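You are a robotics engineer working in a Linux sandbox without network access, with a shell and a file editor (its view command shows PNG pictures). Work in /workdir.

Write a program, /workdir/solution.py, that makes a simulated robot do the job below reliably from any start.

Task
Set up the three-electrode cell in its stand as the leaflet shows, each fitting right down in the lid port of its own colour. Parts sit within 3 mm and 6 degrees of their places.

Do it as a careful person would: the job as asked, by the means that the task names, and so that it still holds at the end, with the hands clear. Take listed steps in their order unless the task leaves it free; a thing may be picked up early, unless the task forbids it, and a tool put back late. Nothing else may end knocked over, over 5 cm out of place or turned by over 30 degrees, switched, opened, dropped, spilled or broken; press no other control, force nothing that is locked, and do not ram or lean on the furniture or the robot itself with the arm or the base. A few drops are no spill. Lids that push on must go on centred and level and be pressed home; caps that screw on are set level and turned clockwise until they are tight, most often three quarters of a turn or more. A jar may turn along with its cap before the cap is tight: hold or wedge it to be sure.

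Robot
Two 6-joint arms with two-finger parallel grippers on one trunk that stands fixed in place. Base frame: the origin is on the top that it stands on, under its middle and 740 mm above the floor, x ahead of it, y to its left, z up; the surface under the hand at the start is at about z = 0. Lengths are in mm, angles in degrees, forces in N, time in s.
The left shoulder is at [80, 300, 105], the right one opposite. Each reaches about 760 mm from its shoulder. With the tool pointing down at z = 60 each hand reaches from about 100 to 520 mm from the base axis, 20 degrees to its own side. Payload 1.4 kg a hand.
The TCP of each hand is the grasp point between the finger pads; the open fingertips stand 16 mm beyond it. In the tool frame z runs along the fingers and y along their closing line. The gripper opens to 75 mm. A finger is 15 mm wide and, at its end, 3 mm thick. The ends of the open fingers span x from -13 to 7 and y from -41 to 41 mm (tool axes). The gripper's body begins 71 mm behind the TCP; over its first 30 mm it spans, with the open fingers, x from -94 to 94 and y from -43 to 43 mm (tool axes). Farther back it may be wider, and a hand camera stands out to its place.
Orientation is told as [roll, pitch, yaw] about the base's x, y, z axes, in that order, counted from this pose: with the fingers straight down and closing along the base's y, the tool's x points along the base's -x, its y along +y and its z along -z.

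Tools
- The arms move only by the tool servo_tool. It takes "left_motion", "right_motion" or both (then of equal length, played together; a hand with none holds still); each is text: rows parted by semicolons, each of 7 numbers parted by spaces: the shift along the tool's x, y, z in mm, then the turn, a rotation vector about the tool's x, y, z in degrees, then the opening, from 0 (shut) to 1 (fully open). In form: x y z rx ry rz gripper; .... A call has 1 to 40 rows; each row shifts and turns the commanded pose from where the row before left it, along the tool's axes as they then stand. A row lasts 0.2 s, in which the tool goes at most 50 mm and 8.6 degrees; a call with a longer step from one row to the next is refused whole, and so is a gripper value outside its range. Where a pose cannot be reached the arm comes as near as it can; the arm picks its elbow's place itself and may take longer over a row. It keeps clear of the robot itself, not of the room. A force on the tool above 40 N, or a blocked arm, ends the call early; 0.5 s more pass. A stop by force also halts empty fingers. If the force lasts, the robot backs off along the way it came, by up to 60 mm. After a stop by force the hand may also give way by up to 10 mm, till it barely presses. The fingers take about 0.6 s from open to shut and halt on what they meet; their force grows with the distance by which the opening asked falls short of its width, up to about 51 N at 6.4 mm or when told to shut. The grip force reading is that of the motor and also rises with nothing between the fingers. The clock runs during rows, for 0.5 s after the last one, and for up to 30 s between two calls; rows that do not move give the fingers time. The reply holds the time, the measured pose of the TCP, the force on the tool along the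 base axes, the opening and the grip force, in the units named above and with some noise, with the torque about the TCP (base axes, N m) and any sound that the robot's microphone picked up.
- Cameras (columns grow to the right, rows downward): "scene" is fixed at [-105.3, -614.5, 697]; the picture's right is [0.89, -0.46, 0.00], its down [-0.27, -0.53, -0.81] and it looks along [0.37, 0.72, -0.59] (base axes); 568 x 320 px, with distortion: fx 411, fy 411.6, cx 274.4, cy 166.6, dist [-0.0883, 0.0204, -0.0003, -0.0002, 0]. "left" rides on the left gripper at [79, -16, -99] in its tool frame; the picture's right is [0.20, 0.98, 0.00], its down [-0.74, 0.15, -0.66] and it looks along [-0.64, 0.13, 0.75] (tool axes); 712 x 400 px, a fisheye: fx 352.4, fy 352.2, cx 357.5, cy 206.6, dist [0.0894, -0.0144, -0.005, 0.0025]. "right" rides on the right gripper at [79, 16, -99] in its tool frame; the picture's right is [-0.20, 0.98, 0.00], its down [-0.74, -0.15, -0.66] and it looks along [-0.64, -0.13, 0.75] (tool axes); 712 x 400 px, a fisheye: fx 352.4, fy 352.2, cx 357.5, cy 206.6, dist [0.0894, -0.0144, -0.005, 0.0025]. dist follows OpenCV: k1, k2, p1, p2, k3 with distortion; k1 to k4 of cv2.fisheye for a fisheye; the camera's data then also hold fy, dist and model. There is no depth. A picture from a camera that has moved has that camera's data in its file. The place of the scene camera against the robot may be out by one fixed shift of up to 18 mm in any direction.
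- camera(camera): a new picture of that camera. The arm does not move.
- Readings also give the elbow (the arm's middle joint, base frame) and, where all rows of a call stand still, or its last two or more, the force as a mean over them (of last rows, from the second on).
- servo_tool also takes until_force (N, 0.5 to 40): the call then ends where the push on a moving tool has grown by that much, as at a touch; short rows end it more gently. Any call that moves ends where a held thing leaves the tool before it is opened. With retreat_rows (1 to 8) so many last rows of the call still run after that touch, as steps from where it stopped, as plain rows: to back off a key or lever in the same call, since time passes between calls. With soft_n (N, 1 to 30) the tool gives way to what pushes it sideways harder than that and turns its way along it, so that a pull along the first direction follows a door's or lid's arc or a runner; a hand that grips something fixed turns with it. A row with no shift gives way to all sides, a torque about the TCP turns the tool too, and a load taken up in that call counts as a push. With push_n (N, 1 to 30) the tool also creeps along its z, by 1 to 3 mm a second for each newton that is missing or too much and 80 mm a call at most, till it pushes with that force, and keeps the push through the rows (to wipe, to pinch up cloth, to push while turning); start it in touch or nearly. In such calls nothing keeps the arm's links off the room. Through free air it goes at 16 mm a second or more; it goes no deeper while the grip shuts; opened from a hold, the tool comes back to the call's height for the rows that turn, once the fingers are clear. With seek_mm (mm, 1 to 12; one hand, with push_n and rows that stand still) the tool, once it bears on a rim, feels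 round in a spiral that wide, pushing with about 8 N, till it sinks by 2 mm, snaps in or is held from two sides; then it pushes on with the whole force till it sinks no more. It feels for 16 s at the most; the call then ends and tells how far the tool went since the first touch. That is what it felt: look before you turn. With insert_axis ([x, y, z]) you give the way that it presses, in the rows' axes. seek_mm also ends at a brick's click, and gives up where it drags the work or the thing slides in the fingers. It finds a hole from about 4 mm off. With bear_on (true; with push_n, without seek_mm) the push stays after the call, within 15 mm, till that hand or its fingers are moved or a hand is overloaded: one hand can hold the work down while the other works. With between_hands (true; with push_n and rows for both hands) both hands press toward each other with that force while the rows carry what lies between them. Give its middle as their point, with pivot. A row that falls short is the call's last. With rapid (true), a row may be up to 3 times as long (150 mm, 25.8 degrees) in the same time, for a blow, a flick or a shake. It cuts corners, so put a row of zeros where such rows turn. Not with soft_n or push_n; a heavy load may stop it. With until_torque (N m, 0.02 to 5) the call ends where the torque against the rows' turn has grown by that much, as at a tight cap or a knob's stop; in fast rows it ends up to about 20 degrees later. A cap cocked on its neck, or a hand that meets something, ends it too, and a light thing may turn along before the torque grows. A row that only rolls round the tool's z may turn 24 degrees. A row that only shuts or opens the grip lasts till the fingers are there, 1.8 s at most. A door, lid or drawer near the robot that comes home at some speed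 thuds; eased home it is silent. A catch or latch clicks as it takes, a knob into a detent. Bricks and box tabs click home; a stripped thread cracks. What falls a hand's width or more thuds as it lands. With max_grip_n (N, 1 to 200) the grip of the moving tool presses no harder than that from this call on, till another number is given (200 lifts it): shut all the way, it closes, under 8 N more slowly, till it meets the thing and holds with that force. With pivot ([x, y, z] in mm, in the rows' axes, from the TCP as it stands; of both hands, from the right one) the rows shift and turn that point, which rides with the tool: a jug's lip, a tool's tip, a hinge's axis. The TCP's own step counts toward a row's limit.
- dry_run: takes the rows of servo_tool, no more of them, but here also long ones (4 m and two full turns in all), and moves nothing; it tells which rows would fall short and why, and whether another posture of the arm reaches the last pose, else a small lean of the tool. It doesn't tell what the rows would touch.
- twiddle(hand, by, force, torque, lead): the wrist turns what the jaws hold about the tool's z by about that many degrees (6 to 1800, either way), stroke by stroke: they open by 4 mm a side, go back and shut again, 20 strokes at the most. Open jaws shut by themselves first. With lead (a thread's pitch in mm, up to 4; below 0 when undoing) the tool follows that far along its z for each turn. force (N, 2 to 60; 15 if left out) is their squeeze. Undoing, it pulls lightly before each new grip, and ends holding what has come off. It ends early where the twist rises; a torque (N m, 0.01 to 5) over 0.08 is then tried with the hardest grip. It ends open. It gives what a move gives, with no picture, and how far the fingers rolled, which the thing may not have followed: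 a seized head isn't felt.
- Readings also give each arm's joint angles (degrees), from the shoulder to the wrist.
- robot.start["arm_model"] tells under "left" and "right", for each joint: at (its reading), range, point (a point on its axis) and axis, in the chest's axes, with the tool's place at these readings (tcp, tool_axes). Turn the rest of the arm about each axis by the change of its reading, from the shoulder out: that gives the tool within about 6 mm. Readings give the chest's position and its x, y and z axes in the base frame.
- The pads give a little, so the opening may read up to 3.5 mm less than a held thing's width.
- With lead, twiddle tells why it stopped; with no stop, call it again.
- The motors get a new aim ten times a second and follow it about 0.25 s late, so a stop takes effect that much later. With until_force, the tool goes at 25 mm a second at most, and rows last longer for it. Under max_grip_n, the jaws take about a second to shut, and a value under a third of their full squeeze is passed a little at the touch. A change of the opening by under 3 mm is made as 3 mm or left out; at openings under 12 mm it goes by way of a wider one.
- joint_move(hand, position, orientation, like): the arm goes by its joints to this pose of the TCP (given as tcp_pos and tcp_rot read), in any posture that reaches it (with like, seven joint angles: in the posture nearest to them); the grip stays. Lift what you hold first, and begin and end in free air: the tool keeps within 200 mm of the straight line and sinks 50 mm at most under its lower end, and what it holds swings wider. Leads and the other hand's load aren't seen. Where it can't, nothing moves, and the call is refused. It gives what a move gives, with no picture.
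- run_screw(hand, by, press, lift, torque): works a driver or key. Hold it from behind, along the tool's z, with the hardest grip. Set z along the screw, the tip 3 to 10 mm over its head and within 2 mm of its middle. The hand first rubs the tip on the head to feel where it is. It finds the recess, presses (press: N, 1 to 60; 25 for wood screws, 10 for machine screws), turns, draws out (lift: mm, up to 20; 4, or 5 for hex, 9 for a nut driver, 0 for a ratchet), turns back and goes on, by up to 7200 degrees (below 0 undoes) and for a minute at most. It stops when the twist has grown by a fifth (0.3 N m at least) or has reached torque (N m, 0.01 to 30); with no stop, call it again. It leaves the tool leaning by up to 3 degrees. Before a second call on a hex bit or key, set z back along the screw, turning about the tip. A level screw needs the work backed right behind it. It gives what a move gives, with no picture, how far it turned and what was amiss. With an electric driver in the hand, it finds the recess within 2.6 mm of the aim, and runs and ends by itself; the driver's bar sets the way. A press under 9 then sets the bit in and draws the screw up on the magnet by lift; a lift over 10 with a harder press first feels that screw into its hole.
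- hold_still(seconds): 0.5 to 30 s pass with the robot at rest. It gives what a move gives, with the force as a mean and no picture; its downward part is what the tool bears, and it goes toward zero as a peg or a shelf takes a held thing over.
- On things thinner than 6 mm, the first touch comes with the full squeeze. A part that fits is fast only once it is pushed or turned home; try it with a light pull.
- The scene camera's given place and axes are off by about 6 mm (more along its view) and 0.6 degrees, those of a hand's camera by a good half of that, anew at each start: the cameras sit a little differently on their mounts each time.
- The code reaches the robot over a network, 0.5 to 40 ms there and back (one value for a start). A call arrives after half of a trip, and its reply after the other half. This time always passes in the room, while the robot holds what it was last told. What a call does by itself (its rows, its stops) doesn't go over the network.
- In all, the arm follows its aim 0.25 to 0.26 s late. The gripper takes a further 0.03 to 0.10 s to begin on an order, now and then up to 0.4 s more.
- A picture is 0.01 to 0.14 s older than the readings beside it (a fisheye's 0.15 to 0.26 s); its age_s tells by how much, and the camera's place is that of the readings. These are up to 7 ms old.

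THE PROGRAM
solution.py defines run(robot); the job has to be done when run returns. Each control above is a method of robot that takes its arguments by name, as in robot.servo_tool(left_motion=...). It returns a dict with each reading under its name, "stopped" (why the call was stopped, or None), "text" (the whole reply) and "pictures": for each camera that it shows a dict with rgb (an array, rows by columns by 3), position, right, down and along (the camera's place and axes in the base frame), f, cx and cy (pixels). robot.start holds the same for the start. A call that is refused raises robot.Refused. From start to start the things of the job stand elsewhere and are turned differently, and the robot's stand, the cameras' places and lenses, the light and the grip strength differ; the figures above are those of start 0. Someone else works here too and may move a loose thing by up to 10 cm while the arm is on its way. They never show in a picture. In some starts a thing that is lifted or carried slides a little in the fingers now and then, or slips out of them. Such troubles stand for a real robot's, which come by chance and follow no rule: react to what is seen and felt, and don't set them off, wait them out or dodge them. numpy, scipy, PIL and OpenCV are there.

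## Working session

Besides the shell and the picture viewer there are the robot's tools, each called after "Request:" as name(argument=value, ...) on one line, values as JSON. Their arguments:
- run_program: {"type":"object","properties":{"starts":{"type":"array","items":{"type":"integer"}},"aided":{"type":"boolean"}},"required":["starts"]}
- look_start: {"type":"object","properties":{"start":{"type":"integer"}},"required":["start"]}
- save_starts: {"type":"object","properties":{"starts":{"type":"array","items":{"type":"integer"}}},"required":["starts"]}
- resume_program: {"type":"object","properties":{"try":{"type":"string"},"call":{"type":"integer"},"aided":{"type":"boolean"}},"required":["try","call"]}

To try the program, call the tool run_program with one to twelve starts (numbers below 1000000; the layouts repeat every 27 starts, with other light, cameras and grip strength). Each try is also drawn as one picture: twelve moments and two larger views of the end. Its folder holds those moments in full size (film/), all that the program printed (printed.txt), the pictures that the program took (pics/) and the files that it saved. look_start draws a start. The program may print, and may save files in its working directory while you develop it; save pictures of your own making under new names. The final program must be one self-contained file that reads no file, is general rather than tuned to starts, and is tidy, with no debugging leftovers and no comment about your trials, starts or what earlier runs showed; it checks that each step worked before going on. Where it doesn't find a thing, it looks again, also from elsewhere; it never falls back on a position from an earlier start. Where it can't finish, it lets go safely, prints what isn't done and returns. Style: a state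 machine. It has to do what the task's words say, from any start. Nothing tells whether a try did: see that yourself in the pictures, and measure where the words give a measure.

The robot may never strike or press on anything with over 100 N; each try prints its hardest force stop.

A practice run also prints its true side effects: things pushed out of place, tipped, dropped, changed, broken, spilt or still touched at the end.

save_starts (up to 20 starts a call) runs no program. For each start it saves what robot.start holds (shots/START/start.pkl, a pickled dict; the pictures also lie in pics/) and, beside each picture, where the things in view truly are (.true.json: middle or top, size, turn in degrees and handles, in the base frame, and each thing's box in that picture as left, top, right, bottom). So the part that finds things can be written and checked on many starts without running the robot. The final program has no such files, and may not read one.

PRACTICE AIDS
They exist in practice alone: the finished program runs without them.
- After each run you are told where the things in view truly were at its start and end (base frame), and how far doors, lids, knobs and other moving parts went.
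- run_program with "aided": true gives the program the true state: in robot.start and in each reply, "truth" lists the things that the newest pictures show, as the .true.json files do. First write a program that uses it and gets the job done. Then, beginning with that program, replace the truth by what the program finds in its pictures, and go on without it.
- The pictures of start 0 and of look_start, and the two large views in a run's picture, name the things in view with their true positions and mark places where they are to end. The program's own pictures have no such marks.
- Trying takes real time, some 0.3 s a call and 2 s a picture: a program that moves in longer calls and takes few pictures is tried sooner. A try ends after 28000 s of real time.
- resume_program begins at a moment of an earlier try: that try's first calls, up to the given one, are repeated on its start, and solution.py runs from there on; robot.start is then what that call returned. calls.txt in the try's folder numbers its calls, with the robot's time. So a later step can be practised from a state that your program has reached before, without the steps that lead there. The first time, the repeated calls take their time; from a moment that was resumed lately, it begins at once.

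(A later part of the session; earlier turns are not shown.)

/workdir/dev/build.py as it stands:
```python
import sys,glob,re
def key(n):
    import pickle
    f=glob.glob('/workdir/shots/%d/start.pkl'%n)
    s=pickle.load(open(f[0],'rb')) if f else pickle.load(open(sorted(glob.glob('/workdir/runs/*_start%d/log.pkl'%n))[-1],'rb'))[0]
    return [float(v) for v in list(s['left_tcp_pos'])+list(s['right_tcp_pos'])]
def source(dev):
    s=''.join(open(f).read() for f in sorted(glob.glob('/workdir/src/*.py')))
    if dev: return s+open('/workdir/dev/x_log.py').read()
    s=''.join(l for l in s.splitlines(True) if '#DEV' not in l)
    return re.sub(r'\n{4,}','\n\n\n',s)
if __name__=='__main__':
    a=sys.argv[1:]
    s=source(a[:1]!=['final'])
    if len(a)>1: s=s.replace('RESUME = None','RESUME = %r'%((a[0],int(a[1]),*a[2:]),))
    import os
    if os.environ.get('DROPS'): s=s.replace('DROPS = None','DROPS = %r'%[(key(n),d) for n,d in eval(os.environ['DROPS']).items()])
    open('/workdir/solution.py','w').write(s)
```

Request:
run_program(starts=[7010,7014,7015,7016,7017,7018,7019,7021,7023,7031])

```text
start 7010: the program ran to its end; ended at 658 s after 308 calls; force stops 0; side effects: none; picture: runs/049_start7010/film.png
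truly, at the start (base frame, mm): cell stand middle [225.0, -234.0, 18.0], turned -57.0 degrees; glass cell middle [202.0, -50.0, 35.0], turned -111.0 degrees; cell lid middle [313.0, -67.0, 10.0], turned -12.0 degrees; port stopper middle [291.0, -459.0, 77.0], turned -90.0 degrees; gas tube middle [291.0, -539.0, 66.0], turned -90.0 degrees; counter electrode middle [292.0, -379.0, 73.0], turned -90.0 degrees; reference electrode middle [291.0, -499.0, 80.0], turned -90.0 degrees; working electrode middle [291.0, -419.0, 87.0], turned -83.0 degrees; electrode holder middle [291.0, -459.0, 39.0], turned -90.0 degrees; box of nitrile gloves middle [610.0, 250.0, 33.0], turned -86.0 degrees; leaflet middle [467.0, -371.0, 133.0], turned -92.0 degrees
truly, at the end (base frame, mm): cell stand middle [225.0, -234.0, 18.0], turned -57.0 degrees; glass cell middle [225.0, -234.0, 50.0], turned 178.0 degrees; cell lid middle [226.0, -235.0, 85.0], turned -56.0 degrees; port stopper middle [212.0, -244.0, 94.0], turned 19.0 degrees; gas tube middle [240.0, -225.0, 83.0], turned 25.0 degrees; counter electrode middle [216.0, -220.0, 90.0], turned -68.0 degrees; reference electrode middle [236.0, -249.0, 97.0], turned -29.0 degrees; working electrode middle [226.0, -235.0, 104.0], turned -33.0 degrees; electrode holder middle [291.0, -459.0, 39.0], turned -90.0 degrees; leaflet middle [467.0, -371.0, 133.0], turned -92.0 degrees; box of nitrile gloves middle [610.0, 250.0, 33.0], turned -86.0 degrees
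Setback: the yellow did not go in.
Setback: the yellow did not go in.
Setback: the yellow did not go in.
Setback: the yellow did not go in.
Setback: no hand can carry the black to its place.
Setback: no hand can carry the black to its place.
Setback: no hand can carry the black to its place.
Not done: black.

start 7014: the program ran to its end; ended at 464 s after 215 calls; force stops 0; side effects: none; picture: runs/049_start7014/film.png
truly, at the start (base frame, mm): cell stand middle [318.0, -294.0, 18.0], turned 117.0 degrees; glass cell middle [385.0, -94.0, 35.0], turned -13.0 degrees; cell lid middle [133.0, -101.0, 10.0], turned 72.0 degrees; port stopper middle [247.0, -561.0, 77.0], turned -109.0 degrees; gas tube middle [222.0, -637.0, 66.0], turned -109.0 degrees; counter electrode middle [273.0, -486.0, 73.0], turned -109.0 degrees; reference electrode middle [234.0, -599.0, 80.0], turned -109.0 degrees; leaflet middle [569.0, -224.0, 133.0], turned -91.0 degrees; box of nitrile gloves middle [660.0, 200.0, 33.0], turned -86.0 degrees; electrode holder middle [247.0, -561.0, 39.0], turned -109.0 degrees
truly, at the end (base frame, mm): cell stand middle [318.0, -294.0, 18.0], turned 117.0 degrees; glass cell middle [317.0, -295.0, 50.0], turned -50.0 degrees; cell lid middle [318.0, -295.0, 85.0], turned 116.0 degrees; port stopper middle [333.0, -287.0, 94.0], turned 12.0 degrees; gas tube middle [303.0, -303.0, 83.0], turned 10.0 degrees; counter electrode middle [326.0, -311.0, 90.0], turned -25.0 degrees; reference electrode middle [310.0, -280.0, 97.0], turned -44.0 degrees; working electrode middle [318.0, -295.0, 104.0], turned -75.0 degrees; electrode holder middle [247.0, -561.0, 39.0], turned -109.0 degrees; leaflet middle [569.0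, -224.0, 133.0], turned -91.0 degrees
The cell is set up.

start 7015: the program ran to its end; ended at 600 s after 271 calls; force stops 0; side effects: none; picture: runs/049_start7015/film.png
truly, at the start (base frame, mm): cell stand middle [313.0, 234.0, 18.0], turned -145.0 degrees; glass cell middle [554.0, 248.0, 35.0], turned -27.0 degrees; cell lid middle [499.0, 337.0, 10.0], turned 105.0 degrees; gas tube middle [287.0, 20.0, 66.0], turned -130.0 degrees; counter electrode middle [390.0, 142.0, 73.0], turned -130.0 degrees; reference electrode middle [313.0, 50.0, 80.0], turned -130.0 degrees; working electrode middle [364.0, 111.0, 87.0], turned -130.0 degrees; cap middle [283.0, -368.0, 129.0], turned -125.0 degrees; lab bottle middle [283.0, -368.0, 68.0], turned -125.0 degrees; electrode holder middle [339.0, 81.0, 39.0], turned -130.0 degrees; leaflet middle [564.0, 20.0, 133.0], turned -137.0 degrees; conical flask middle [198.0, -453.0, 73.0], turned -135.0 degrees
truly, at the end (base frame, mm): cell stand middle [313.0, 234.0, 18.0], turned -145.0 degrees; glass cell middle [313.0, 234.0, 50.0], turned -43.0 degrees; cell lid middle [314.0, 235.0, 85.0], turned -144.0 degrees; port stopper middle [303.0, 250.0, 94.0], turned -18.0 degrees; gas tube middle [324.0, 221.0, 83.0], turned -28.0 degrees; counter electrode middle [328.0, 246.0, 90.0], turned -108.0 degrees; reference electrode middle [299.0, 225.0, 97.0], turned -103.0 degrees; working electrode middle [313.0, 235.0, 104.0], turned -98.0 degrees; cap middle [283.0, -368.0, 129.0], turned -125.0 degrees; lab bottle middle [283.0, -368.0, 68.0], turned -125.0 degrees; conical flask middle [198.0, -453.0, 73.0], turned -135.0 degrees; electrode holder middle [339.0, 81.0, 39.0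], turned -130.0 degrees
Setback: the blue did not go in.
Setback: the blue did not go in.
The cell is set up.

start 7016: the program ran to its end; ended at 447 s after 211 calls; force stops 0; side effects: none; picture: runs/049_start7016/film.png
truly, at the start (base frame, mm): cell stand middle [250.0, -259.0, 18.0], turned -103.0 degrees; glass cell middle [356.0, -127.0, 35.0], turned 70.0 degrees; cell lid middle [290.0, -25.0, 10.0], turned 177.0 degrees; reference electrode middle [149.0, -529.0, 80.0], turned -86.0 degrees; working electrode middle [144.0, -450.0, 87.0], turned -86.0 degrees; leaflet middle [516.0, -312.0, 133.0], turned -90.0 degrees; box of nitrile gloves middle [610.0, 250.0, 33.0], turned -86.0 degrees; electrode holder middle [146.0, -490.0, 39.0], turned -86.0 degrees
truly, at the end (base frame, mm): cell stand middle [250.0, -259.0, 18.0], turned -103.0 degrees; glass cell middle [251.0, -259.0, 50.0], turned 39.0 degrees; cell lid middle [251.0, -259.0, 85.0], turned -102.0 degrees; port stopper middle [234.0, -256.0, 94.0], turned 22.0 degrees; gas tube middle [268.0, -263.0, 83.0], turned 19.0 degrees; counter electrode middle [255.0, -243.0, 90.0], turned 22.0 degrees; reference electrode middle [248.0, -277.0, 97.0], turned -3.0 degrees; working electrode middle [251.0, -259.0, 104.0], turned 11.0 degrees; electrode holder middle [146.0, -490.0, 39.0], turned -86.0 degrees; leaflet middle [516.0, -312.0, 133.0], turned -90.0 degrees; box of nitrile gloves middle [610.0, 250.0, 33.0], turned -86.0 degrees
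The cell is set up.

start 7017: the program ran to its end; ended at 609 s after 265 calls; force stops 0; side effects: none; picture: runs/049_start7017/film.png
truly, at the start (base frame, mm): cell stand middle [282.0, -346.0, 18.0], turned -1.0 degrees; glass cell middle [301.0, -160.0, 35.0], turned -149.0 degrees; port stopper middle [247.0, -574.0, 77.0], turned -117.0 degrees; gas tube middle [210.0, -645.0, 66.0], turned -117.0 degrees; counter electrode middle [284.0, -503.0, 73.0], turned -117.0 degrees; reference electrode middle [229.0, -609.0, 80.0], turned -117.0 degrees; working electrode middle [265.0, -538.0, 87.0], turned -117.0 degrees; leaflet middle [535.0, -224.0, 133.0], turned -91.0 degrees; box of nitrile gloves middle [660.0, 200.0, 33.0], turned -86.0 degrees; electrode holder middle [247.0, -574.0, 39.0], turned -117.0 degrees
truly, at the end (base frame, mm): cell stand middle [282.0, -346.0, 18.0], turned -1.0 degrees; glass cell middle [283.0, -346.0, 50.0], turned 179.0 degrees; cell lid middle [283.0, -346.0, 85.0], turned -1.0 degrees; port stopper middle [282.0, -363.0, 94.0], turned -8.0 degrees; gas tube middle [283.0, -329.0, 83.0], turned -104.0 degrees; counter electrode middle [265.0, -346.0, 90.0], turned -22.0 degrees; reference electrode middle [300.0, -347.0, 97.0], turned -67.0 degrees; working electrode middle [283.0, -346.0, 104.0], turned -69.0 degrees; electrode holder middle [247.0, -574.0, 39.0], turned -117.0 degrees; leaflet middle [535.0, -224.0, 133.0], turned -91.0 degrees
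Setback: the red did not go in.
The cell is set up.

start 7018: the program ran to its end; ended at 551 s after 255 calls; force stops 0; side effects: none; picture: runs/049_start7018/film.png
truly, at the start (base frame, mm): cell stand middle [259.0, -272.0, 18.0], turned -8.0 degrees; glass cell middle [315.0, -137.0, 35.0], turned -44.0 degrees; cell lid middle [53.0, -116.0, 10.0], turned -51.0 degrees; port stopper middle [199.0, -487.0, 77.0], turned -122.0 degrees; gas tube middle [156.0, -555.0, 66.0], turned -122.0 degrees; counter electrode middle [241.0, -419.0, 73.0], turned -122.0 degrees; reference electrode middle [178.0, -521.0, 80.0], turned -122.0 degrees; working electrode middle [220.0, -453.0, 87.0], turned -122.0 degrees; leaflet middle [540.0, -270.0, 133.0], turned -78.0 degrees; box of nitrile gloves middle [610.0, 250.0, 33.0], turned -86.0 degrees; electrode holder middle [199.0, -487.0, 39.0], turned -122.0 degrees
truly, at the end (base frame, mm): cell stand middle [259.0, -272.0, 18.0], turned -8.0 degrees; glass cell middle [260.0, -273.0, 50.0], turned -62.0 degrees; cell lid middle [260.0, -273.0, 85.0], turned -7.0 degrees; port stopper middle [258.0, -291.0, 94.0], turned 12.0 degrees; gas tube middle [263.0, -256.0, 83.0], turned 22.0 degrees; counter electrode middle [243.0, -272.0, 90.0], turned -69.0 degrees; reference electrode middle [278.0, -276.0, 97.0], turned -49.0 degrees; working electrode middle [260.0, -274.0, 104.0], turned -62.0 degrees; electrode holder middle [199.0, -487.0, 39.0], turned -122.0 degrees; leaflet middle [540.0, -270.0, 133.0], turned -78.0 degrees; box of nitrile gloves middle [610.0, 250.0, 33.0], turned -86.0 degrees
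Setback: the right arm stopped short (stopped in row 10 (right hand): the held thing left the tool; the commanded pose is now the measured one).
Setback: the lid is not where it was.
Setback: the green did not go in.
The cell is set up.

start 7019: the program ran to its end; ended at 537 s after 229 calls; force stops 0; side effects: none; picture: runs/049_start7019/film.png
truly, at the start (base frame, mm): cell stand middle [333.0, 274.0, 18.0], turned -62.0 degrees; glass cell middle [483.0, 372.0, 35.0], turned -45.0 degrees; cell lid middle [433.0, 492.0, 10.0], turned 56.0 degrees; gas tube middle [129.0, 20.0, 66.0], turned -132.0 degrees; counter electrode middle [236.0, 138.0, 73.0], turned -132.0 degrees; reference electrode middle [156.0, 50.0, 80.0], turned -132.0 degrees; working electrode middle [210.0, 109.0, 87.0], turned -132.0 degrees; cap middle [319.0, -332.0, 129.0], turned -126.0 degrees; lab bottle middle [319.0, -332.0, 68.0], turned -126.0 degrees; conical flask middle [233.0, -417.0, 73.0], turned -135.0 degrees; leaflet middle [648.0, 110.0, 133.0], turned -120.0 degrees; electrode holder middle [183.0, 79.0, 39.0], turned -132.0 degrees
truly, at the end (base frame, mm): cell stand middle [333.0, 274.0, 18.0], turned -62.0 degrees; glass cell middle [334.0, 274.0, 50.0], turned -51.0 degrees; cell lid middle [334.0, 275.0, 85.0], turned -62.0 degrees; port stopper middle [319.0, 266.0, 94.0], turned -19.0 degrees; gas tube middle [350.0, 283.0, 83.0], turned -22.0 degrees; counter electrode middle [326.0, 290.0, 90.0], turned -89.0 degrees; reference electrode middle [343.0, 259.0, 97.0], turned -87.0 degrees; working electrode middle [334.0, 274.0, 104.0], turned -110.0 degrees; cap middle [319.0, -332.0, 129.0], turned -126.0 degrees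; conical flask middle [233.0, -417.0, 73.0], turned -135.0 degrees; lab bottle middle [319.0, -332.0, 68.0], turned -126.0 degrees; electrode holder middle [183.0, 79.0, 39.0], turned -132.0 degrees; notebook middle [-7.0, -658.0, 7.0], turned -51.0 degrees
Setback: the red did not go in.
The cell is set up.

start 7021: the program ran to its end; ended at 458 s after 207 calls; force stops 0; side effects: none; picture: runs/049_start7021/film.png
truly, at the start (base frame, mm): cell stand middle [353.0, 225.0, 18.0], turned 118.0 degrees; glass cell middle [501.0, 261.0, 35.0], turned -131.0 degrees; cell lid middle [511.0, 386.0, 10.0], turned 138.0 degrees; port stopper middle [217.0, 51.0, 77.0], turned -152.0 degrees; gas tube middle [146.0, 14.0, 66.0], turned -152.0 degrees; counter electrode middle [288.0, 88.0, 73.0], turned -152.0 degrees; reference electrode middle [181.0, 32.0, 80.0], turned -152.0 degrees; working electrode middle [252.0, 70.0, 87.0], turned -152.0 degrees; cap middle [283.0, -368.0, 129.0], turned -125.0 degrees; lab bottle middle [283.0, -368.0, 68.0], turned -125.0 degrees; conical flask middle [198.0, -453.0, 73.0], turned -135.0 degrees; leaflet middle [614.0, 62.0, 133.0], turned -149.0 degrees; electrode holder middle [217.0, 51.0, 39.0], turned -152.0 degrees
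truly, at the end (base frame, mm): cell stand middle [353.0, 225.0, 18.0], turned 118.0 degrees; glass cell middle [353.0, 225.0, 50.0], turned -135.0 degrees; cell lid middle [353.0, 225.0, 85.0], turned 119.0 degrees; port stopper middle [368.0, 234.0, 94.0], turned -15.0 degrees; gas tube middle [338.0, 217.0, 83.0], turned -114.0 degrees; counter electrode middle [362.0, 210.0, 90.0], turned -97.0 degrees; reference electrode middle [344.0, 241.0, 97.0], turned -101.0 degrees; working electrode middle [353.0, 225.0, 104.0], turned -156.0 degrees; cap middle [283.0, -368.0, 129.0], turned -125.0 degrees; lab bottle middle [283.0, -368.0, 68.0], turned -125.0 degrees; conical flask middle [198.0, -453.0, 73.0], turned -135.0 degrees; electrode holder middle [217.0, 51.0, 39.0], turned -152.0 degrees
The cell is set up.

start 7023: the program ran to its end; ended at 596 s after 248 calls; force stops 0; side effects: none; picture: runs/049_start7023/film.png
truly, at the start (base frame, mm): cell stand middle [285.0, 345.0, 18.0], turned 163.0 degrees; glass cell middle [410.0, 265.0, 35.0], turned -128.0 degrees; cell lid middle [456.0, 440.0, 10.0], turned -57.0 degrees; gas tube middle [96.0, 117.0, 66.0], turned -142.0 degrees; counter electrode middle [222.0, 216.0, 73.0], turned -142.0 degrees; reference electrode middle [127.0, 142.0, 80.0], turned -142.0 degrees; working electrode middle [190.0, 191.0, 87.0], turned -142.0 degrees; cap middle [283.0, -368.0, 129.0], turned -125.0 degrees; lab bottle middle [283.0, -368.0, 68.0], turned -125.0 degrees; leaflet middle [563.0, 140.0, 133.0], turned -131.0 degrees; electrode holder middle [159.0, 166.0, 39.0], turned -142.0 degrees; conical flask middle [198.0, -453.0, 73.0], turned -135.0 degrees
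truly, at the end (base frame, mm): cell stand middle [285.0, 345.0, 18.0], turned 163.0 degrees; glass cell middle [285.0, 346.0, 50.0], turned -172.0 degrees; cell lid middle [286.0, 346.0, 85.0], turned 163.0 degrees; port stopper middle [290.0, 362.0, 94.0], turned 6.0 degrees; gas tube middle [281.0, 329.0, 83.0], turned -3.0 degrees; counter electrode middle [302.0, 341.0, 90.0], turned -68.0 degrees; reference electrode middle [269.0, 351.0, 97.0], turned -62.0 degrees; working electrode middle [286.0, 346.0, 104.0], turned -136.0 degrees; cap middle [283.0, -368.0, 129.0], turned -125.0 degrees; lab bottle middle [283.0, -368.0, 68.0], turned -125.0 degrees; conical flask middle [198.0, -453.0, 73.0], turned -135.0 degrees; electrode holder middle [159.0, 166.0, 39.0], turned -142.0 degrees; leaflet middle [563.0, 140.0, 133.0], turned -131.0 degrees
Setback: the cell is not where it was.
Setback: the left arm stopped short (stopped in row 12 (left hand): the held thing left the tool; the commanded pose is now the measured one).
Setback: the cell is not where it was.
The cell is set up.

start 7031: the program ran to its end; ended at 471 s after 213 calls; force stops 0; side effects: none; picture: runs/049_start7031/film.png
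truly, at the start (base frame, mm): cell stand middle [371.0, -222.0, 18.0], turned 97.0 degrees; glass cell middle [224.0, -214.0, 35.0], turned -133.0 degrees; cell lid middle [197.0, -14.0, 10.0], turned -136.0 degrees; port stopper middle [263.0, -505.0, 77.0], turned -100.0 degrees; gas tube middle [250.0, -584.0, 66.0], turned -100.0 degrees; counter electrode middle [277.0, -427.0, 73.0], turned -100.0 degrees; reference electrode middle [256.0, -545.0, 80.0], turned -100.0 degrees; working electrode middle [270.0, -466.0, 87.0], turned -100.0 degrees; electrode holder middle [263.0, -505.0, 39.0], turned -100.0 degrees; box of nitrile gloves middle [660.0, 200.0, 33.0], turned -86.0 degrees
truly, at the end (base frame, mm): cell stand middle [371.0, -222.0, 18.0], turned 97.0 degrees; glass cell middle [371.0, -222.0, 50.0], turned -122.0 degrees; cell lid middle [372.0, -223.0, 85.0], turned 96.0 degrees; port stopper middle [389.0, -221.0, 94.0], turned 21.0 degrees; gas tube middle [354.0, -225.0, 83.0], turned 20.0 degrees; counter electrode middle [373.0, -240.0, 90.0], turned -55.0 degrees; reference electrode middle [370.0, -205.0, 97.0], turned -37.0 degrees; working electrode middle [371.0, -223.0, 104.0], turned -28.0 degrees; electrode holder middle [263.0, -505.0, 39.0], turned -100.0 degrees; leaflet middle [613.0, -222.0, 133.0], turned -98.0 degrees
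The cell is set up.
```

View /workdir/runs/049_start7010/film.png

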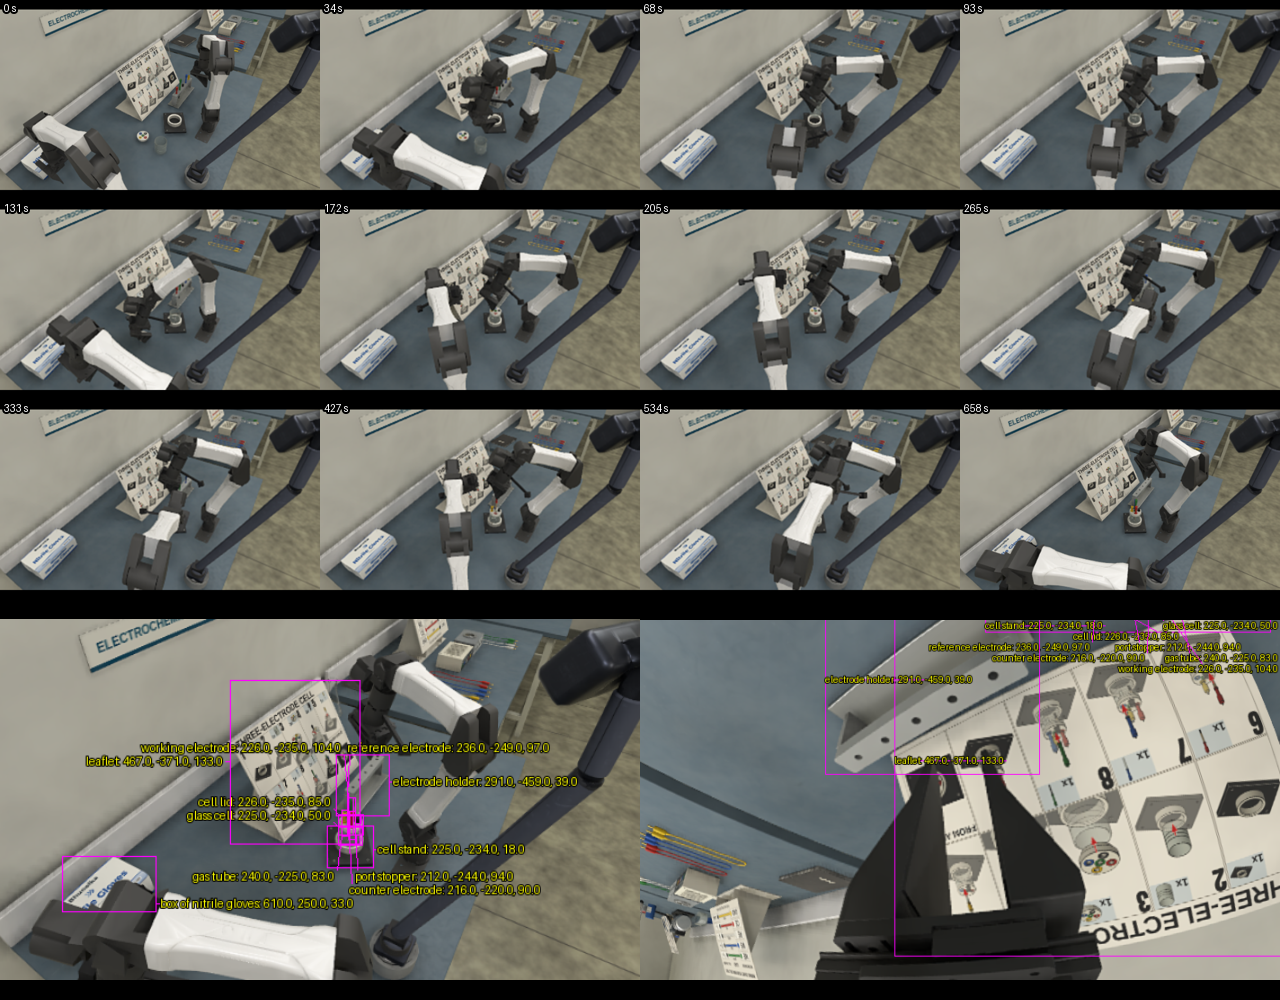

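```bash
cd /workdir && cp solution.py /tmp/final_049.py && rm -rf /tmp/src_049 && cp -r src /tmp/src_049 && cat src/80_job.py
```

```text
# ---------------------------------------------------------------- the job

OVERHEAD = 190  # The height from which a hand first looks down on a part.
HOVER = 4  # How far over its seat the tip of a part is centred.
PATIENCE = 12  # After so many setbacks with one part, the job is given up.


def note(*words): #DEV
    print(*words) #DEV


class Job:
    """The state machine. Each state is a method that returns the next one; Trouble leads to recover."""

    def __init__(self, robot):
        left, right = self.arms = Arm(robot, "left"), Arm(robot, "right")
        left.other, right.other = right, left
        self.model = Model(self.arms)
        self.things = self.model.things
        self.eyes = Eyes(robot, self.model)
        self.plan = Planner(robot, self.model, self.eyes)
        self.places = {name: (self.things[part.parent], part.seat) for name, part in PARTS.items()}
        self.slots = {name: (self.things["rack"], shift([x, 0, RACK_TOP])) for name, x in SLOTS.items()}
        for name, slot in self.slots.items():
            self.model.put(self.things[name], *slot, IN_HOLE)
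        self.todo, self.setbacks, self.inspections = list(PARTS), 0, 0
        self.name = self.origin = self.goal = self.arm = self.hold = self.height = self.rise = self.twist = None

    def run(self, state):
        while state:
            note("--", state.__name__, self.name) #DEV
            try:
                state = state() if self.setbacks < PATIENCE + 8 else self.finish()
            except (Trouble, ValueError) as trouble:
                print("Setback: %s." % trouble)
                self.setbacks += 1
                state = self.recover
        print("Not done: %s." % ", ".join(self.todo) if self.todo else "The cell is set up.")

    # ---- helpers

    @property
    def thing(self):
        return self.things[self.name]

    @property
    def part(self):
        return PARTS[self.name]

    @property
    def parking(self):
        """Whether the part is on its way to somewhere else than its place."""
        return self.goal is not self.places[self.name]

    def parking_place(self):
        """The part's slot in the rack, or else a free spot on the table."""
        return self.slots.get(self.name) or (None, self.plan.free_spot(self.name, self.place(self.name)))

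    def goals(self):
        """Where to take the part, best first: to its place, to a parking place or, if it lies on its side, to where it
        lies so that it can be stood up."""
        W, places = self.model.pose(self.thing), [self.places[self.name], self.parking_place()]
        yield from places[:1] if self.thing.parent is self.things["rack"] else places
        for yaw in range(0, 360, 30) if lying(W) and self.thing.parent is None else ():
            spot = self.plan.free_spot(self.name, self.place(self.name))
            spot = spot @ turn(2, yaw * RAD) @ shift(W[:3, 3] * [-1, -1, 0]) @ W
            if any(self.plan.grip(self.name, spot, *place) for place in places):
                yield None, spot

    def place(self, name):
        """The pose in which a part belongs at the end."""
        parent, local = self.places[name]
        return self.model.pose(parent) @ local

    def seat(self, name, x=None):
        """The pose that a part is bound for: its place or, for the present part, its goal."""
        parent, local = self.goal if name == self.name else self.places[name]
        return self.model.pose(parent, x) @ local

    def lid_astray(self):
        """How far the lid is shifted (x, y) and turned from its place over the stand, and that place."""
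        place = self.model.pose(self.things["stand"]) @ PARTS["cell"].seat @ self.places["lid"][1]
        M = inv(place) @ self.model.pose(self.things["lid"])
        return M[:2, 3], yaw_of(M), place

    def in_hand(self):
        """The part's pose in the tool frame."""
        return inv(self.arm.hand()) @ self.model.pose(self.thing)

    def offset(self, name):
        """Where a part's tip is from where it belongs, in the axes of its seat, and the covariance of that."""
        def tip(x):
            M = inv(self.seat(name, x)) @ self.model.pose(self.things[name], x)
            return shift(apply(M, [tip_of(name)])[..., 0, :] - tip_of(name))

        M, spread = self.model.expect(tip)
        return M[:3, 3], spread[:3, :3]

    def lean(self, name):
        """By how many degrees a part leans in its seat."""
        return lean_of(inv(self.seat(name)) @ self.model.pose(self.things[name])) / RAD

    def travel(self, arm, q, level=None):
        """Takes an arm to a posture by a free way, first clearing the other arm out of it if need be."""
        if arm.spare(q) < 0:
            raise Trouble("the %s arm cannot reach there" % arm.side)
        if not self.model.children(arm.other):
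            path = self.plan.room(arm, others=[]).route(arm.q, q, level)
            self.give_way(arm.other, path[::max(1, len(path) // 6)][::-1], q)
        path = self.plan.room(arm).route(arm.q, q, level)
        arm.follow(path, 200 if level is None else 120)

    def give_way(self, arm, *postures):
        """Moves an idle arm aside if it is near the other arm in one of these postures."""
        room = self.plan.room(arm, others=np.vstack(postures))
        if room.apart(arm.q[None])[0] < 35:
            rests = np.array([self.rest(arm, side * RAD) for side in (0, 25, 50, 75)])
            goal = rests[np.argmax(np.minimum(room.clearance(rests), 25) + np.minimum(room.apart(rests), 60))]
            arm.follow(self.plan.room(arm).route(arm.q, goal), 200)

    @staticmethod
    def rest(arm, outward, radius=200, tilt=20):
        """A folded posture high over the table, turned outward from straight ahead."""
        yaw = -arm.mirror * outward
        return arm.ik(hand_pose(arm.base + [radius * np.cos(yaw), radius * np.sin(yaw), 215], yaw, tilt * RAD))

    def visit(self, arm, postures):
        """Takes an arm to the first of the postures that it has a free way to."""
        for q in postures:
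            with suppress(Trouble):
                return arm.follow(self.plan.room(arm).route(arm.q, q), 200)

    def nearness(self):
        """How near each place of the table is to the things found so far, for the rest is likeliest to be there."""
        found = [self.model.pose(self.things[name])[:3, 3] for name in FOUND if self.things[name].placed()]
        return 1 / (1 + (norm(self.eyes.spots[:, None] - found).min(1) / 280) ** 4) if found else 1

    def search(self, names):
        """Looks over the table from ever new places until the named things are found."""
        for _ in range(14):
            missing = [name for name in names if self.things[name].lost]
            blind = [arm for arm in self.arms if not self.eyes.oriented(arm)]
            if not missing and not blind:
                return
            weights = sum(self.eyes.unseen[name] for name in missing or ["stand"]) * self.nearness()
            arms = [arm for arm in self.arms if not self.model.children(arm)]
            if blind and not self.things["stand"].lost:
                arms = blind[:1]
                weights = 1.0 * (norm(self.eyes.spots - self.model.pose(self.things["stand"])[:3, 3]) < 90)
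            fallen = any(self.things[name].fell for name in missing)
            options = {arm: self.plan.overviews(arm, weights, fallen) for arm in arms}
            arm = max(arms, key=lambda a: options[a][0][0] if options[a] else -1)
            self.visit(arm, [q for _, q in options[arm]])
            self.eyes.look(arm)
        missing = [name for name in names if self.things[name].lost]
        if missing:
            self.setbacks += 3
            raise Trouble("the %s is not to be found" % " and the ".join(missing))

    def lose(self, thing):
        """Marks a thing on the table as gone from its place, so that it is sought, first of all near there."""
        thing.lost = True
        self.eyes.unseen[thing.name] = 1 / (1 + (norm(self.eyes.spots - self.model.pose(thing)[:3, 3]) / 120) ** 4)
        raise Trouble("the %s is not where it was" % thing.name)

    def examine(self, arm, points):
        """Has an arm look at some points from close by."""
        self.visit(arm, self.plan.closeups(arm, [arm.other.q] * 2, points, np.eye(3), None))
        return self.eyes.look(arm)

    def watch(self, postures, again=False):
        """Has the idle arm look at the part and its seat from where that tells most, keeping clear of the working
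        arm in the postures. With again, it looks from where it is."""
        watcher, seat = self.arm.other, self.seat(self.name)
        if not again:
            mouth = tip_of(self.name) + [0, 0, self.part.depth]
            middle = inv(self.part.seat)[:2, 3]
            points = apply(seat, np.vstack([mouth + np.outer([4, 10, 20, self.part.depth + 8], UP),
                                            circle(22 if self.name in PORTS else 38, mouth[2] + 1, 6, middle)]))
            if self.name == "lid" and not self.parking:
                points = np.vstack([points, apply(self.seat("cell"), circle(45, 10, 4))])
            R = seat[:3, :3]
            spread = np.linalg.inv(np.linalg.inv(R @ self.offset(self.name)[1] @ R.T) + np.eye(3) / 2 ** 2)
            self.visit(watcher, self.plan.closeups(watcher, postures, points, spread, self.thing))
        return self.eyes.look(watcher)

    def over_seat(self, height, steer=False):
        """The tool's pose that holds the part upright and so high above its seat. With steer, a fitting that is in
        its port takes the lid back to its place, going a little beyond for the play between them."""
        seat = self.seat(self.name)
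        if steer and self.name in PORTS and not self.parking:
            moved, turned, place = self.lid_astray()
            place = place @ upright(*np.clip(-moved / 3, -0.4, 0.4), 0, np.clip(-turned / 2, -1.5 * RAD, 1.5 * RAD))
            seat[:2, 3] = (place @ self.part.seat)[:2, 3]
        return seat @ shift(height * np.round(seat[2, :3])) @ self.twist @ inv(self.in_hand())

    def column(self):
        """The working arm's postures high over the seat, just over it and in it."""
        return self.arm.solve(np.array([self.over_seat(height) for height in (self.rise, self.part.depth, 0)]))

    def run_in(self, beyond=0):
        """A stroke that ends with the part's tip just over its seat, or goes on so far."""
        tip = apply(self.in_hand(), [tip_of(self.name)])[0]
        self.arm.stroke(self.over_seat(self.part.depth + HOVER), tip, -UP, beyond)

    def disturb(self):
        """Allows for the play of the cell and of the parts in their seats, after one of them was touched."""
        for name, play in dict(cell=doubt(0.4, 0.4, 0, 0.3, 0.3, 0), lid=doubt(0.3, 0.3, 0.05, 0.2, 0.2, 2)).items():
            if name not in self.todo:
                self.model.loosen(self.things[name], play)
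        for name in self.model.children(self.things["lid"]):
            self.model.loosen(self.things[name], doubt(0.15, 0.15, 0, 0.7, 0.7, 0))

    def review(self):
        """Looks at the part after it was run into its seat. The cell is often plain only to the hand that holds it."""
        self.disturb()
        if not self.watch(None, again=True).get(self.name) and self.name == "cell":
            self.eyes.look(self.arm)

    def raise_hand(self, arm, least):
        """Takes a hand straight up by at least so much, and on until it is clear, as far as the arm reaches."""
        heights = np.arange(least % 5, 150, 5)
        poses = shift(np.outer(heights, UP)) @ arm.hand()
        postures = arm.solve(poses)
        reachable = np.minimum.accumulate(arm.spare(postures)) > min(arm.spare(arm.q), 1) - 0.5
        clear = self.plan.room(arm, others=[]).clearance(postures)
        merit = np.minimum(heights - least, 0) + np.minimum(clear, 12) - heights / 1000
        if reachable.any():
            arm.slide(poses[np.argmax(merit[reachable])], 45)

    def sink_hand(self, arm):
        """Takes a hand straight down until it or its load is about to touch something."""
        poses = shift(np.outer(np.arange(0, 300, 3), -UP)) @ arm.hand()
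        free = self.plan.room(arm).clearance(arm.solve(poses)) > 0
        arm.slide(poses[max(np.argmin(free) - 1, 0)], 30, free=False)

    def read_label(self):
        """Finds out which long side of the stand has the label, and so which way round the lid goes."""
        stand = self.model.pose(self.things["stand"])[:3, 3]
        for arm in sorted(self.arms, key=lambda arm: norm(arm.base - stand)) * 3:
            if abs(self.eyes.label) < 1.8:
                self.visit(arm, [*self.plan.label_views(arm), self.rest(arm, 25 * RAD)])
                self.eyes.look(arm)
        note("label", self.eyes.label) #DEV
        self.places["lid"] = self.things["cell"], PARTS["lid"].seat @ turn(2, np.pi * (self.eyes.label < 0))

    def close_in(self, axis):
        """Slides the jaws round the part along an axis, centres them and shuts them."""
        arm = self.arm
        grip = self.model.pose(self.thing) @ inv(self.hold)
        point = apply(self.hold, [(0, 0, self.height)])
        arm.slide(grip, 45)
        for attempt in range(5):
            miss = apply(inv(arm.hand()) @ grip, point)[0] - point[0]
            note("grip miss", miss.round(1)) #DEV
            if abs(miss[1]) < (0.9 if self.name in PORTS else 1.5) and norm(miss) < 2.2 + 0.4 * attempt:
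                break
            if attempt and norm(miss) > 9:
                raise Trouble("something is in the way of the jaws")
            arm.stroke(grip, point[0], axis)
        hold = self.in_hand()
        arm.grip(0, self.part.force)
        note("width", arm.width, arm.reply[arm.side + "_grasp_force"]) #DEV
        if not self.holding():
            raise Trouble("the jaws did not shut on the %s" % self.name)
        self.take_hold(hold)

    def take_hold(self, hold):
        """Supposes that the jaws have centred the part, which had the pose hold in them, and set it square."""
        centre = shift([0, 0, self.height])
        askew = unsmall(hold @ inv(self.hold))
        hold = hold @ centre
        hold[1, 3], hold[:3, :3] = 0, (turn(1, askew[4]) @ self.hold)[:3, :3]
        pivot = shift(hold[:3, 3])
        hold = hold @ inv(centre)
        spread = spread_about(inv(hold) @ pivot, np.array([1.2, 0.25, 1.2, 0.5, 1.2, 0.5])) + doubt(0, 0, 0, 0, 0, 2)
        self.model.put(self.thing, self.arm, hold, spread)

    def set_down(self):
        """Supposes that the part rests on its seat, or somewhat higher, until pictures tell."""
        parent, local = self.goal
        self.thing.fell = lying(local) or self.name == "lid" and parent is None
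        if parent is None:
            pose = local @ self.twist if self.name == "lid" else local
            self.model.put(self.thing, None, pose, resting(local, NUDGED))
        else:
            self.model.put(self.thing, parent, local, doubt(0.5, 0.5, 3, 0.7, 0.7, 4 * (self.name == "lid")))

    def sits(self, name):
        """Whether a part is right down in its seat and, where that is its business, the lid is not turned."""
        offset = self.offset(name)[0]
        note("sits", name, offset.round(2), "lean %.1f lid %.1f" % (self.lean(name), self.lid_astray()[1] / RAD), self.lid_astray()[0].round(1)) #DEV
        turned = name in ("lid", "blue") and abs(self.lid_astray()[1]) >= 4.5 * RAD
        return offset[2] < 2 and self.lean(name) < 4 and not turned

    def holding(self):
        """Whether the jaws stand as wide as the part."""
        return abs(self.arm.width - self.part.width + 1) < 4

    def check_hold(self):
        if not self.holding():
            raise Trouble("the %s slipped out of the jaws" % self.name)

    # ---- states

    def survey(self):
        """Folds both arms up and finds the stand, the parts and the leaflet."""
        for arm in self.arms:
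            arm.opening = 0
            outward = -arm.mirror * arm.q[0]
            arm.follow(np.vstack([np.linspace(arm.q, self.rest(arm, outward, 300), 20),
                                  np.linspace(self.rest(arm, outward, 300), self.rest(arm, outward), 20)]), 150)
        for outward in (-40, 10, -15, -65):
            for arm in self.arms:
                missing = any(self.things[name].lost for name in FOUND) or not self.eyes.oriented(arm)
                if self.eyes.leaflet_score < 0.82 or missing and outward in (-40, 10):
                    self.visit(arm, [self.rest(arm, outward * RAD, 190, 16)])
                    self.eyes.look(arm)
        self.search(FOUND)
        return self.choose

    def choose(self):
        """Takes up the next part and decides how to grip it. If no grip gets it to its place, it is parked first."""
        if not self.todo:
            return self.inspect
        if self.setbacks >= PATIENCE:
            return self.finish
        self.name = self.todo[0]
        self.search({"stand", self.thing.root().name})
        if self.name == "lid":
            self.read_label()
        for self.goal in self.goals():
            grip = self.plan.grip(self.name, self.model.pose(self.thing), *self.goal)
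            if grip:
                break
        else:
            self.setbacks += 3
            raise Trouble("no hand can carry the %s to its place" % self.name)
        self.setbacks += self.parking
        self.arm, self.hold, self.height, self.rise = grip
        note(self.arm.side, "tilt %.0f rise %.0f" % (180 - lean_of(self.hold) / RAD, self.rise)) #DEV
        return self.approach

    def approach(self):
        """Brings the open hand up to the part, checking from above and from close by that it is still there."""
        arm, was, seen = self.arm, self.model.pose(self.thing), {}
        arm.opening = self.part.openings[0] / OPEN
        low = stand_off(self.name)
        high = OVERHEAD - (was @ inv(self.hold))[2, 3]
        for lifts in np.arange(high, low + 25, -15), [low]:
            grip = self.model.pose(self.thing) @ inv(self.hold)
            postures = arm.solve(shift(np.outer(lifts, UP)) @ grip)
            postures = postures[arm.spare(postures) > 1]
            if len(postures):
                self.give_way(arm.other, arm.solve(np.array([grip, shift([0, 0, self.rise]) @ grip])))
                self.travel(arm, postures[0])
                seen = self.eyes.look(arm)
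                moved = unsmall(inv(was) @ self.model.pose(self.thing)) / UNITS
                if norm(moved[:3]) > 12 or (self.name != "cell" and abs(moved[5]) > 8):
                    self.setbacks += 1
                    return self.choose
        self.plan.tried.append(arm.hand())
        if seen.get(self.name):
            return self.grasp
        if self.thing.parent is None or not seen.get(self.thing.root().name):
            self.lose(self.thing.root())
        self.setbacks += 1
        return self.retrieve

    def grasp(self):
        """Takes the part from above, and notes where it came from."""
        under = self.thing.parent
        self.origin = under, inv(self.model.pose(under)) @ self.model.pose(self.thing)
        self.close_in(-UP)
        if under:
            self.model.loosen(under.root(), doubt(0.7, 0.7, 0, 0, 0, 0.4))
        return self.lift

    def lift(self):
        """Draws the part straight up and checks that it came along."""
        self.arm.slide(shift([0, 0, self.rise]) @ self.arm.hand(), 40)
        self.check_hold()
        return self.offer if self.name == "lid" and lying(self.model.pose(self.thing)) else self.carry

    def offer(self):
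        """Holds the lid, which lay upside down, out to the other hand. That comes up to it and looks at it."""
        lid, taker = self.thing, self.arm.other
        posture, hold = self.plan.handover(self.arm)
        self.travel(self.arm, posture)
        self.check_hold()
        taker.opening = 1
        self.travel(taker, taker.solve(self.model.pose(lid) @ shift(BACK_OFF * UP) @ inv(hold)))
        self.eyes.look(taker)
        was = self.model.pose(lid)
        self.eyes.turn_to_colours(lid)
        self.hold = hold @ inv(was) @ self.model.pose(lid)
        taker.slide(was @ shift(BACK_OFF / 2 * UP) @ inv(hold), 45)
        if not self.eyes.look(taker).get("lid"):
            raise Trouble("the lid does not show in the jaws")
        return self.take_over

    def take_over(self):
        """The other hand takes the lid, to park it the right way up. Whichever hand does not hold it then backs off."""
        self.arm, self.height = self.arm.other, self.part.grips[0][0]
        try:
            self.close_in(-self.model.pose(self.thing)[:3, 2])
            self.goal = self.origin = self.parking_place()
        finally:
            self.arm, idle = self.thing.parent, self.thing.parent.other
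            idle.grip(OPEN)
            idle.slide(idle.hand() @ shift(-BACK_OFF * UP), 45)
        return self.carry

    def carry(self):
        """Brings the part over its seat and checks there that both are as thought. If it cannot be set down there as it
        is held, it goes to a parking place or back to where it came from."""
        arm = self.arm
        if not self.parking:
            self.search(["stand"])
        for self.goal in self.goal, self.parking_place(), self.origin:
            self.plan.open_up(self.model.pose(self.thing)[:3, 3], self.seat(self.name)[:3, 3])
            self.twist, self.rise = self.plan.setting(arm, self.name, self.seat(self.name), self.goal[0])
            if self.twist is not None:
                break
            self.setbacks += 1
        else:
            self.sink_hand(arm)
            return self.retrieve
        was, column = self.seat(self.name), self.column()
        self.give_way(arm.other, column)
        self.travel(arm, column[0], arm.hand())
        self.check_hold()
        self.model.loosen(self.thing, self.model.slack(self.thing) / 10)
        seen = self.eyes.look(arm)
        seen.update({name: True for name, shown in self.watch(column).items() if shown})
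        if not (self.parking or seen.get("stand") or seen.get(self.part.parent)):
            self.lose(self.things["stand"])
        if norm((self.seat(self.name) - was)[:3, 3]) > 12:
            self.setbacks += 1
            return self.carry
        if not (self.parking or seen.get(self.name)):
            raise Trouble("the %s does not show in the jaws" % self.name)
        return self.align if self.goal[0] else self.lower

    def align(self):
        """Lowers the part to just over its seat and centres it there, seen from two sides."""
        arm, leeway = self.arm, 1.3 if self.name == "cell" else 1
        arm.slide(self.over_seat(self.part.depth + HOVER + 3), 40)
        self.watch(None, again=True)
        mouth = apply(self.seat(self.name), [tip_of(self.name) + self.part.depth * UP])
        if self.plan.lens(arm).shows(self.model.eye(arm), mouth, 5, 480)[0]:
            self.eyes.look(arm)
        for _ in range(2):
            spread = self.offset(self.name)[1]
            note("offset", self.offset(self.name)[0].round(2), np.sqrt(np.diag(spread)).round(2), "lean %.1f" % self.lean(self.name)) #DEV
            if spread[0, 0] + spread[1, 1] < (0.5 * leeway) ** 2:
                break
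            self.watch(self.column())
        for _ in range(3):
            for _ in range(3):
                self.run_in()
                note("   stroke", self.offset(self.name)[0].round(2), "lean %.1f" % self.lean(self.name)) #DEV
                offset = self.offset(self.name)[0]
                if norm(offset[:2]) < 0.8 * leeway or offset[2] < self.part.depth - 2:
                    break
            self.watch(None, again=True)
            offset = self.offset(self.name)[0]
            note("offset", offset.round(2), "lean %.1f" % self.lean(self.name)) #DEV
            if offset[2] < self.part.depth - 2.5 and norm(offset[:2]) < 2:
                return self.lower
            if norm(offset[:2]) < 1.1 * leeway and self.lean(self.name) < 2:
                break
        return self.enter

    def enter(self):
        """Runs the part into the mouth of its seat and checks that it has gone in."""
        self.run_in(HOVER + 7.4)
        note("entered", self.offset(self.name)[0].round(2), self.arm.force) #DEV
        self.model.loosen(self.thing, self.model.slack(self.thing) / 4)
        self.review()
        offset = self.offset(self.name)[0]
        note("seen", offset.round(2), "lean %.1f" % self.lean(self.name)) #DEV
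        if offset[2] > self.part.depth - 3 or not self.holding():
            raise Trouble("the %s did not go in" % self.name)
        return self.lower

    def lower(self):
        """Lowers the part all the way, and again if it stays high or has left the lid out of place."""
        for attempt in range(4):
            if attempt or self.offset(self.name)[0][2] > 20:
                self.arm.slide(self.over_seat(min(12, self.part.depth - 4), True), 30, free=False)
                note("down", self.offset(self.name)[0].round(2), self.arm.force) #DEV
            self.arm.slide(self.over_seat(-min(attempt, 2), True), 25, free=False)
            note("down", self.offset(self.name)[0].round(2), self.arm.force) #DEV
            self.review()
            moved, turned, _ = self.lid_astray()
            astray = norm(moved) > 1.4 if self.name == "green" else self.name != "cell" and abs(turned) > 2.6 * RAD
            note("seen", self.offset(self.name)[0].round(2), "lean %.1f lid %.1f" % (self.lean(self.name), turned / RAD), moved.round(1)) #DEV
            if self.offset(self.name)[0][2] < 2.5 and (self.parking or not astray):
                break
        return self.release

    def release(self):
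        """Opens the jaws and draws the hand straight up."""
        self.arm.grip(self.part.openings[1])
        self.set_down()
        self.raise_hand(self.arm, stand_off(self.name))
        self.disturb()
        return self.choose if self.parking else self.check

    def check(self):
        """Looks whether the part sits right down in its seat, and if it seems not to, again from elsewhere."""
        seen = self.eyes.look(self.arm).get(self.name)
        for attempt in range(3):
            if attempt:
                self.set_down()
            seen = self.watch([self.arm.q] * 2, again=not attempt).get(self.name) or seen and not attempt
            if seen and self.sits(self.name):
                self.todo.remove(self.name)
                self.setbacks, self.plan.tried = 0, []
                return self.choose
        raise Trouble("the %s does not sit right" % self.name)

    def inspect(self):
        """Looks over the finished cell, from several sides if need be. Fittings that are amiss are put in once more."""
        self.inspections += 1
        amiss = list(PARTS)[1:]
        for arm in self.arms * 2:
            if amiss:
                for name in amiss:
                    self.model.loosen(self.things[name], doubt(0, 0, 1.5, 0, 0, 0))
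                seen = self.examine(arm, apply(self.seat("lid"), circle(22, LID_TOP, 6)))
                amiss = [name for name in amiss if seen.get(name) is False or not self.sits(name)]
        note("amiss", amiss) #DEV
        self.todo = amiss
        return self.choose if amiss and "lid" not in amiss and self.inspections < 2 else self.finish

    def recover(self):
        """Gets the hand clear after a setback and goes back to the step that makes up for it."""
        if self.arm is None:
            return self.survey if self.setbacks < PATIENCE / 2 else self.finish
        if self.thing.parent is not self.arm:
            self.arm.grip(max(self.arm.width, self.part.openings[1]))
            self.raise_hand(self.arm, 25)
            return self.choose
        if not self.holding():
            return self.retrieve
        if not self.parking and (self.setbacks % 5 == 0 or self.setbacks >= PATIENCE):
            self.goal = self.parking_place()
        self.raise_hand(self.arm, 15)
        return self.carry

    def retrieve(self):
        """Looks for a missing part in its slot and at its seat. If it is at neither, it is sought on the table."""
        arm, thing = self.arm, self.thing
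        below = upright(*self.model.pose(thing)[:2, 3], 0, 0)
        self.model.put(thing, None, below, NUDGED)
        thing.lost = True
        with suppress(Trouble):
            arm.grip(self.part.openings[0])
            self.raise_hand(arm, 25)
        for self.goal in filter(None, (self.slots.get(self.name), self.places[self.name])):
            for watcher in arm, arm.other:
                self.set_down()
                points = apply(self.seat(self.name), circle(8, self.part.grips[0][0], 4))
                seen = self.examine(watcher, points).get(self.name)
                if seen:
                    return self.choose if self.parking else self.check
                if self.eyes.find_perched(self.eyes.view, thing):
                    return self.choose
                if seen is False:
                    break
        self.model.put(thing, None, below, NUDGED)
        thing.fell = True
        self.lose(thing)

    def finish(self):
        """Puts down what is still held and folds both arms up, clear of everything."""
        for arm in self.arms:
            if self.model.children(arm):
                with suppress(Trouble, ValueError):
                    self.sink_hand(arm)
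                with suppress(Trouble, ValueError):
                    arm.grip(self.part.openings[0])
                    self.thing.lost = True
                    self.raise_hand(arm, stand_off(self.name))
            with suppress(Trouble, ValueError):
                self.visit(arm, [self.rest(arm, side * RAD) for side in (25, 0, 50)])


def run(robot):
    job = Job(robot)
    job.run(job.survey)
```

```bash
cd /workdir && python3 dev/build.py && python3 -m py_compile solution.py && echo ok; cat dev/off.py | head -80; cat dev/t91.py | head -40
```

```text
ok
from replay import *
exec(open('/workdir/dev/x_log.py').read())
class Done(BaseException): pass
class Offline:
    class Refused(Exception): pass
    def __init__(s, name, call, stop=10**9):
        s.start,(base,s.log),s.snaps=pickle.load(open((glob.glob('/workdir/runs/%s/log.pkl'%name) or glob.glob('/workdir/runs/%s*/log.pkl'%name))[0],'rb')); s.k=call-base; s.base=base; s.stop=stop
    def __getattr__(s,name):
        def call(**kw):
            if s.k+s.base>=s.stop or s.k>=len(s.log): raise Done
            n,k,r=s.log[s.k]; s.k+=1
            if n!=name: print('mismatch',s.k+s.base,n,name); raise Done
            return r
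        return call
def job_at(name,call,stop=None):
    """job as it was after call `stop` (just before the next call), replayed from the last snapshot at or before `call`"""
    r=Offline(name,0); c,state,data=[s for s in r.snaps if s[0]<=call][-1]
    r.k=c-r.base; r.stop=call if stop is None else stop
    tap=Tap(r); tap.base=c; tap.job,state=thaw(data,tap); globals()['note']=lambda *w: stop and print(r.k+r.base,*w)
    try: tap.job.run(getattr(tap.job,state))
    except Done: pass
    return tap.job,r
def show(name,calls,names=None,s=3,size=(500,400),out='/tmp/m.png',cols=3):
    """fits of the pictures taken at these calls"""
    ims=[];labs=[]
    for c in calls:
        j,r=job_at(name,c-1); r.stop=c; side=r.log[r.k][1]['camera']; arm=[a for a in j.arms if a.side==side][0]
        fits=[]; old=Eyes.fit
        def fit(self,view,thing,M,spread):
            f=old(self,view,thing,M,spread); fits.append((view,thing,f)); return f
        Eyes.fit=fit; seen=j.eyes.look(arm); Eyes.fit=old
        v=View(r.log[r.k-1][2]['pictures'][side],arm); im=draw(v,np.eye(4),np.zeros((0,10)),s=s)
        print(c,side[0],' | '.join('%s %.2f n%d sh%.2f su%.0f'%(t.name[:3],f.support,f.count,f.share,f.surprise) for _,t,f in fits if f.count>5))
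        for n,f in {t.name:f for _,t,f in fits}.items():
            if hasattr(f,'E'): draw(v,f.M,f.E,f.good,s,im)
        t=j.things[names or j.name]; M=inv(j.model.eye(arm))@j.model.pose(t)
        ims.append(crop(v,im,M,[0,0,0 if t.name in PORTS else 15],*size,s)); labs.append(str(c)+side[0])
    mont(ims,out,cols,1,labs); return j
import resource,tracemalloc
print('python',rss())
from off import *
print('imports',rss())
r=Offline(sys.argv[1],0); print('log',rss())
globals()['note']=lambda *w:None
peaks={}
def wrap_(cls,name):
    old=getattr(cls,name) if cls else globals()[name]
    def f(*a,**k):
        base=tracemalloc.get_traced_memory(); stack.append(0); tracemalloc.reset_peak()
        try: return old(*a,**k)
        finally:
            p=max(tracemalloc.get_traced_memory()[1],stack.pop()); peaks[name]=max(peaks.get(name,0),(p-base[0])/1e6)
            if stack: stack[-1]=max(stack[-1],p,base[1])
    setattr(cls,name,f) if cls else globals().__setitem__(name,f)
stack=[]
for c,ns in ((None,['candidates','rough_fit']),(Eyes,['look','find_leaflet']),(Planner,[n for n in vars(Planner) if n[0]!='_']),(Room,[n for n in vars(Room) if n[0]!='_' and callable(vars(Room)[n])])):
    for n in ns: wrap_(c,n)
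tracemalloc.start()
r.stop=int(sys.argv[2]); tap=Tap(r)
try: tap.job=Job(tap); tap.job.run(tap.job.survey)
except Done: pass
print(r.k,{k:round(v) for k,v in peaks.items() if v>8},'held',tracemalloc.get_traced_memory()[0]/1e6,'rss',rss(),'max',resource.getrusage(0).ru_maxrss/1e3)
```

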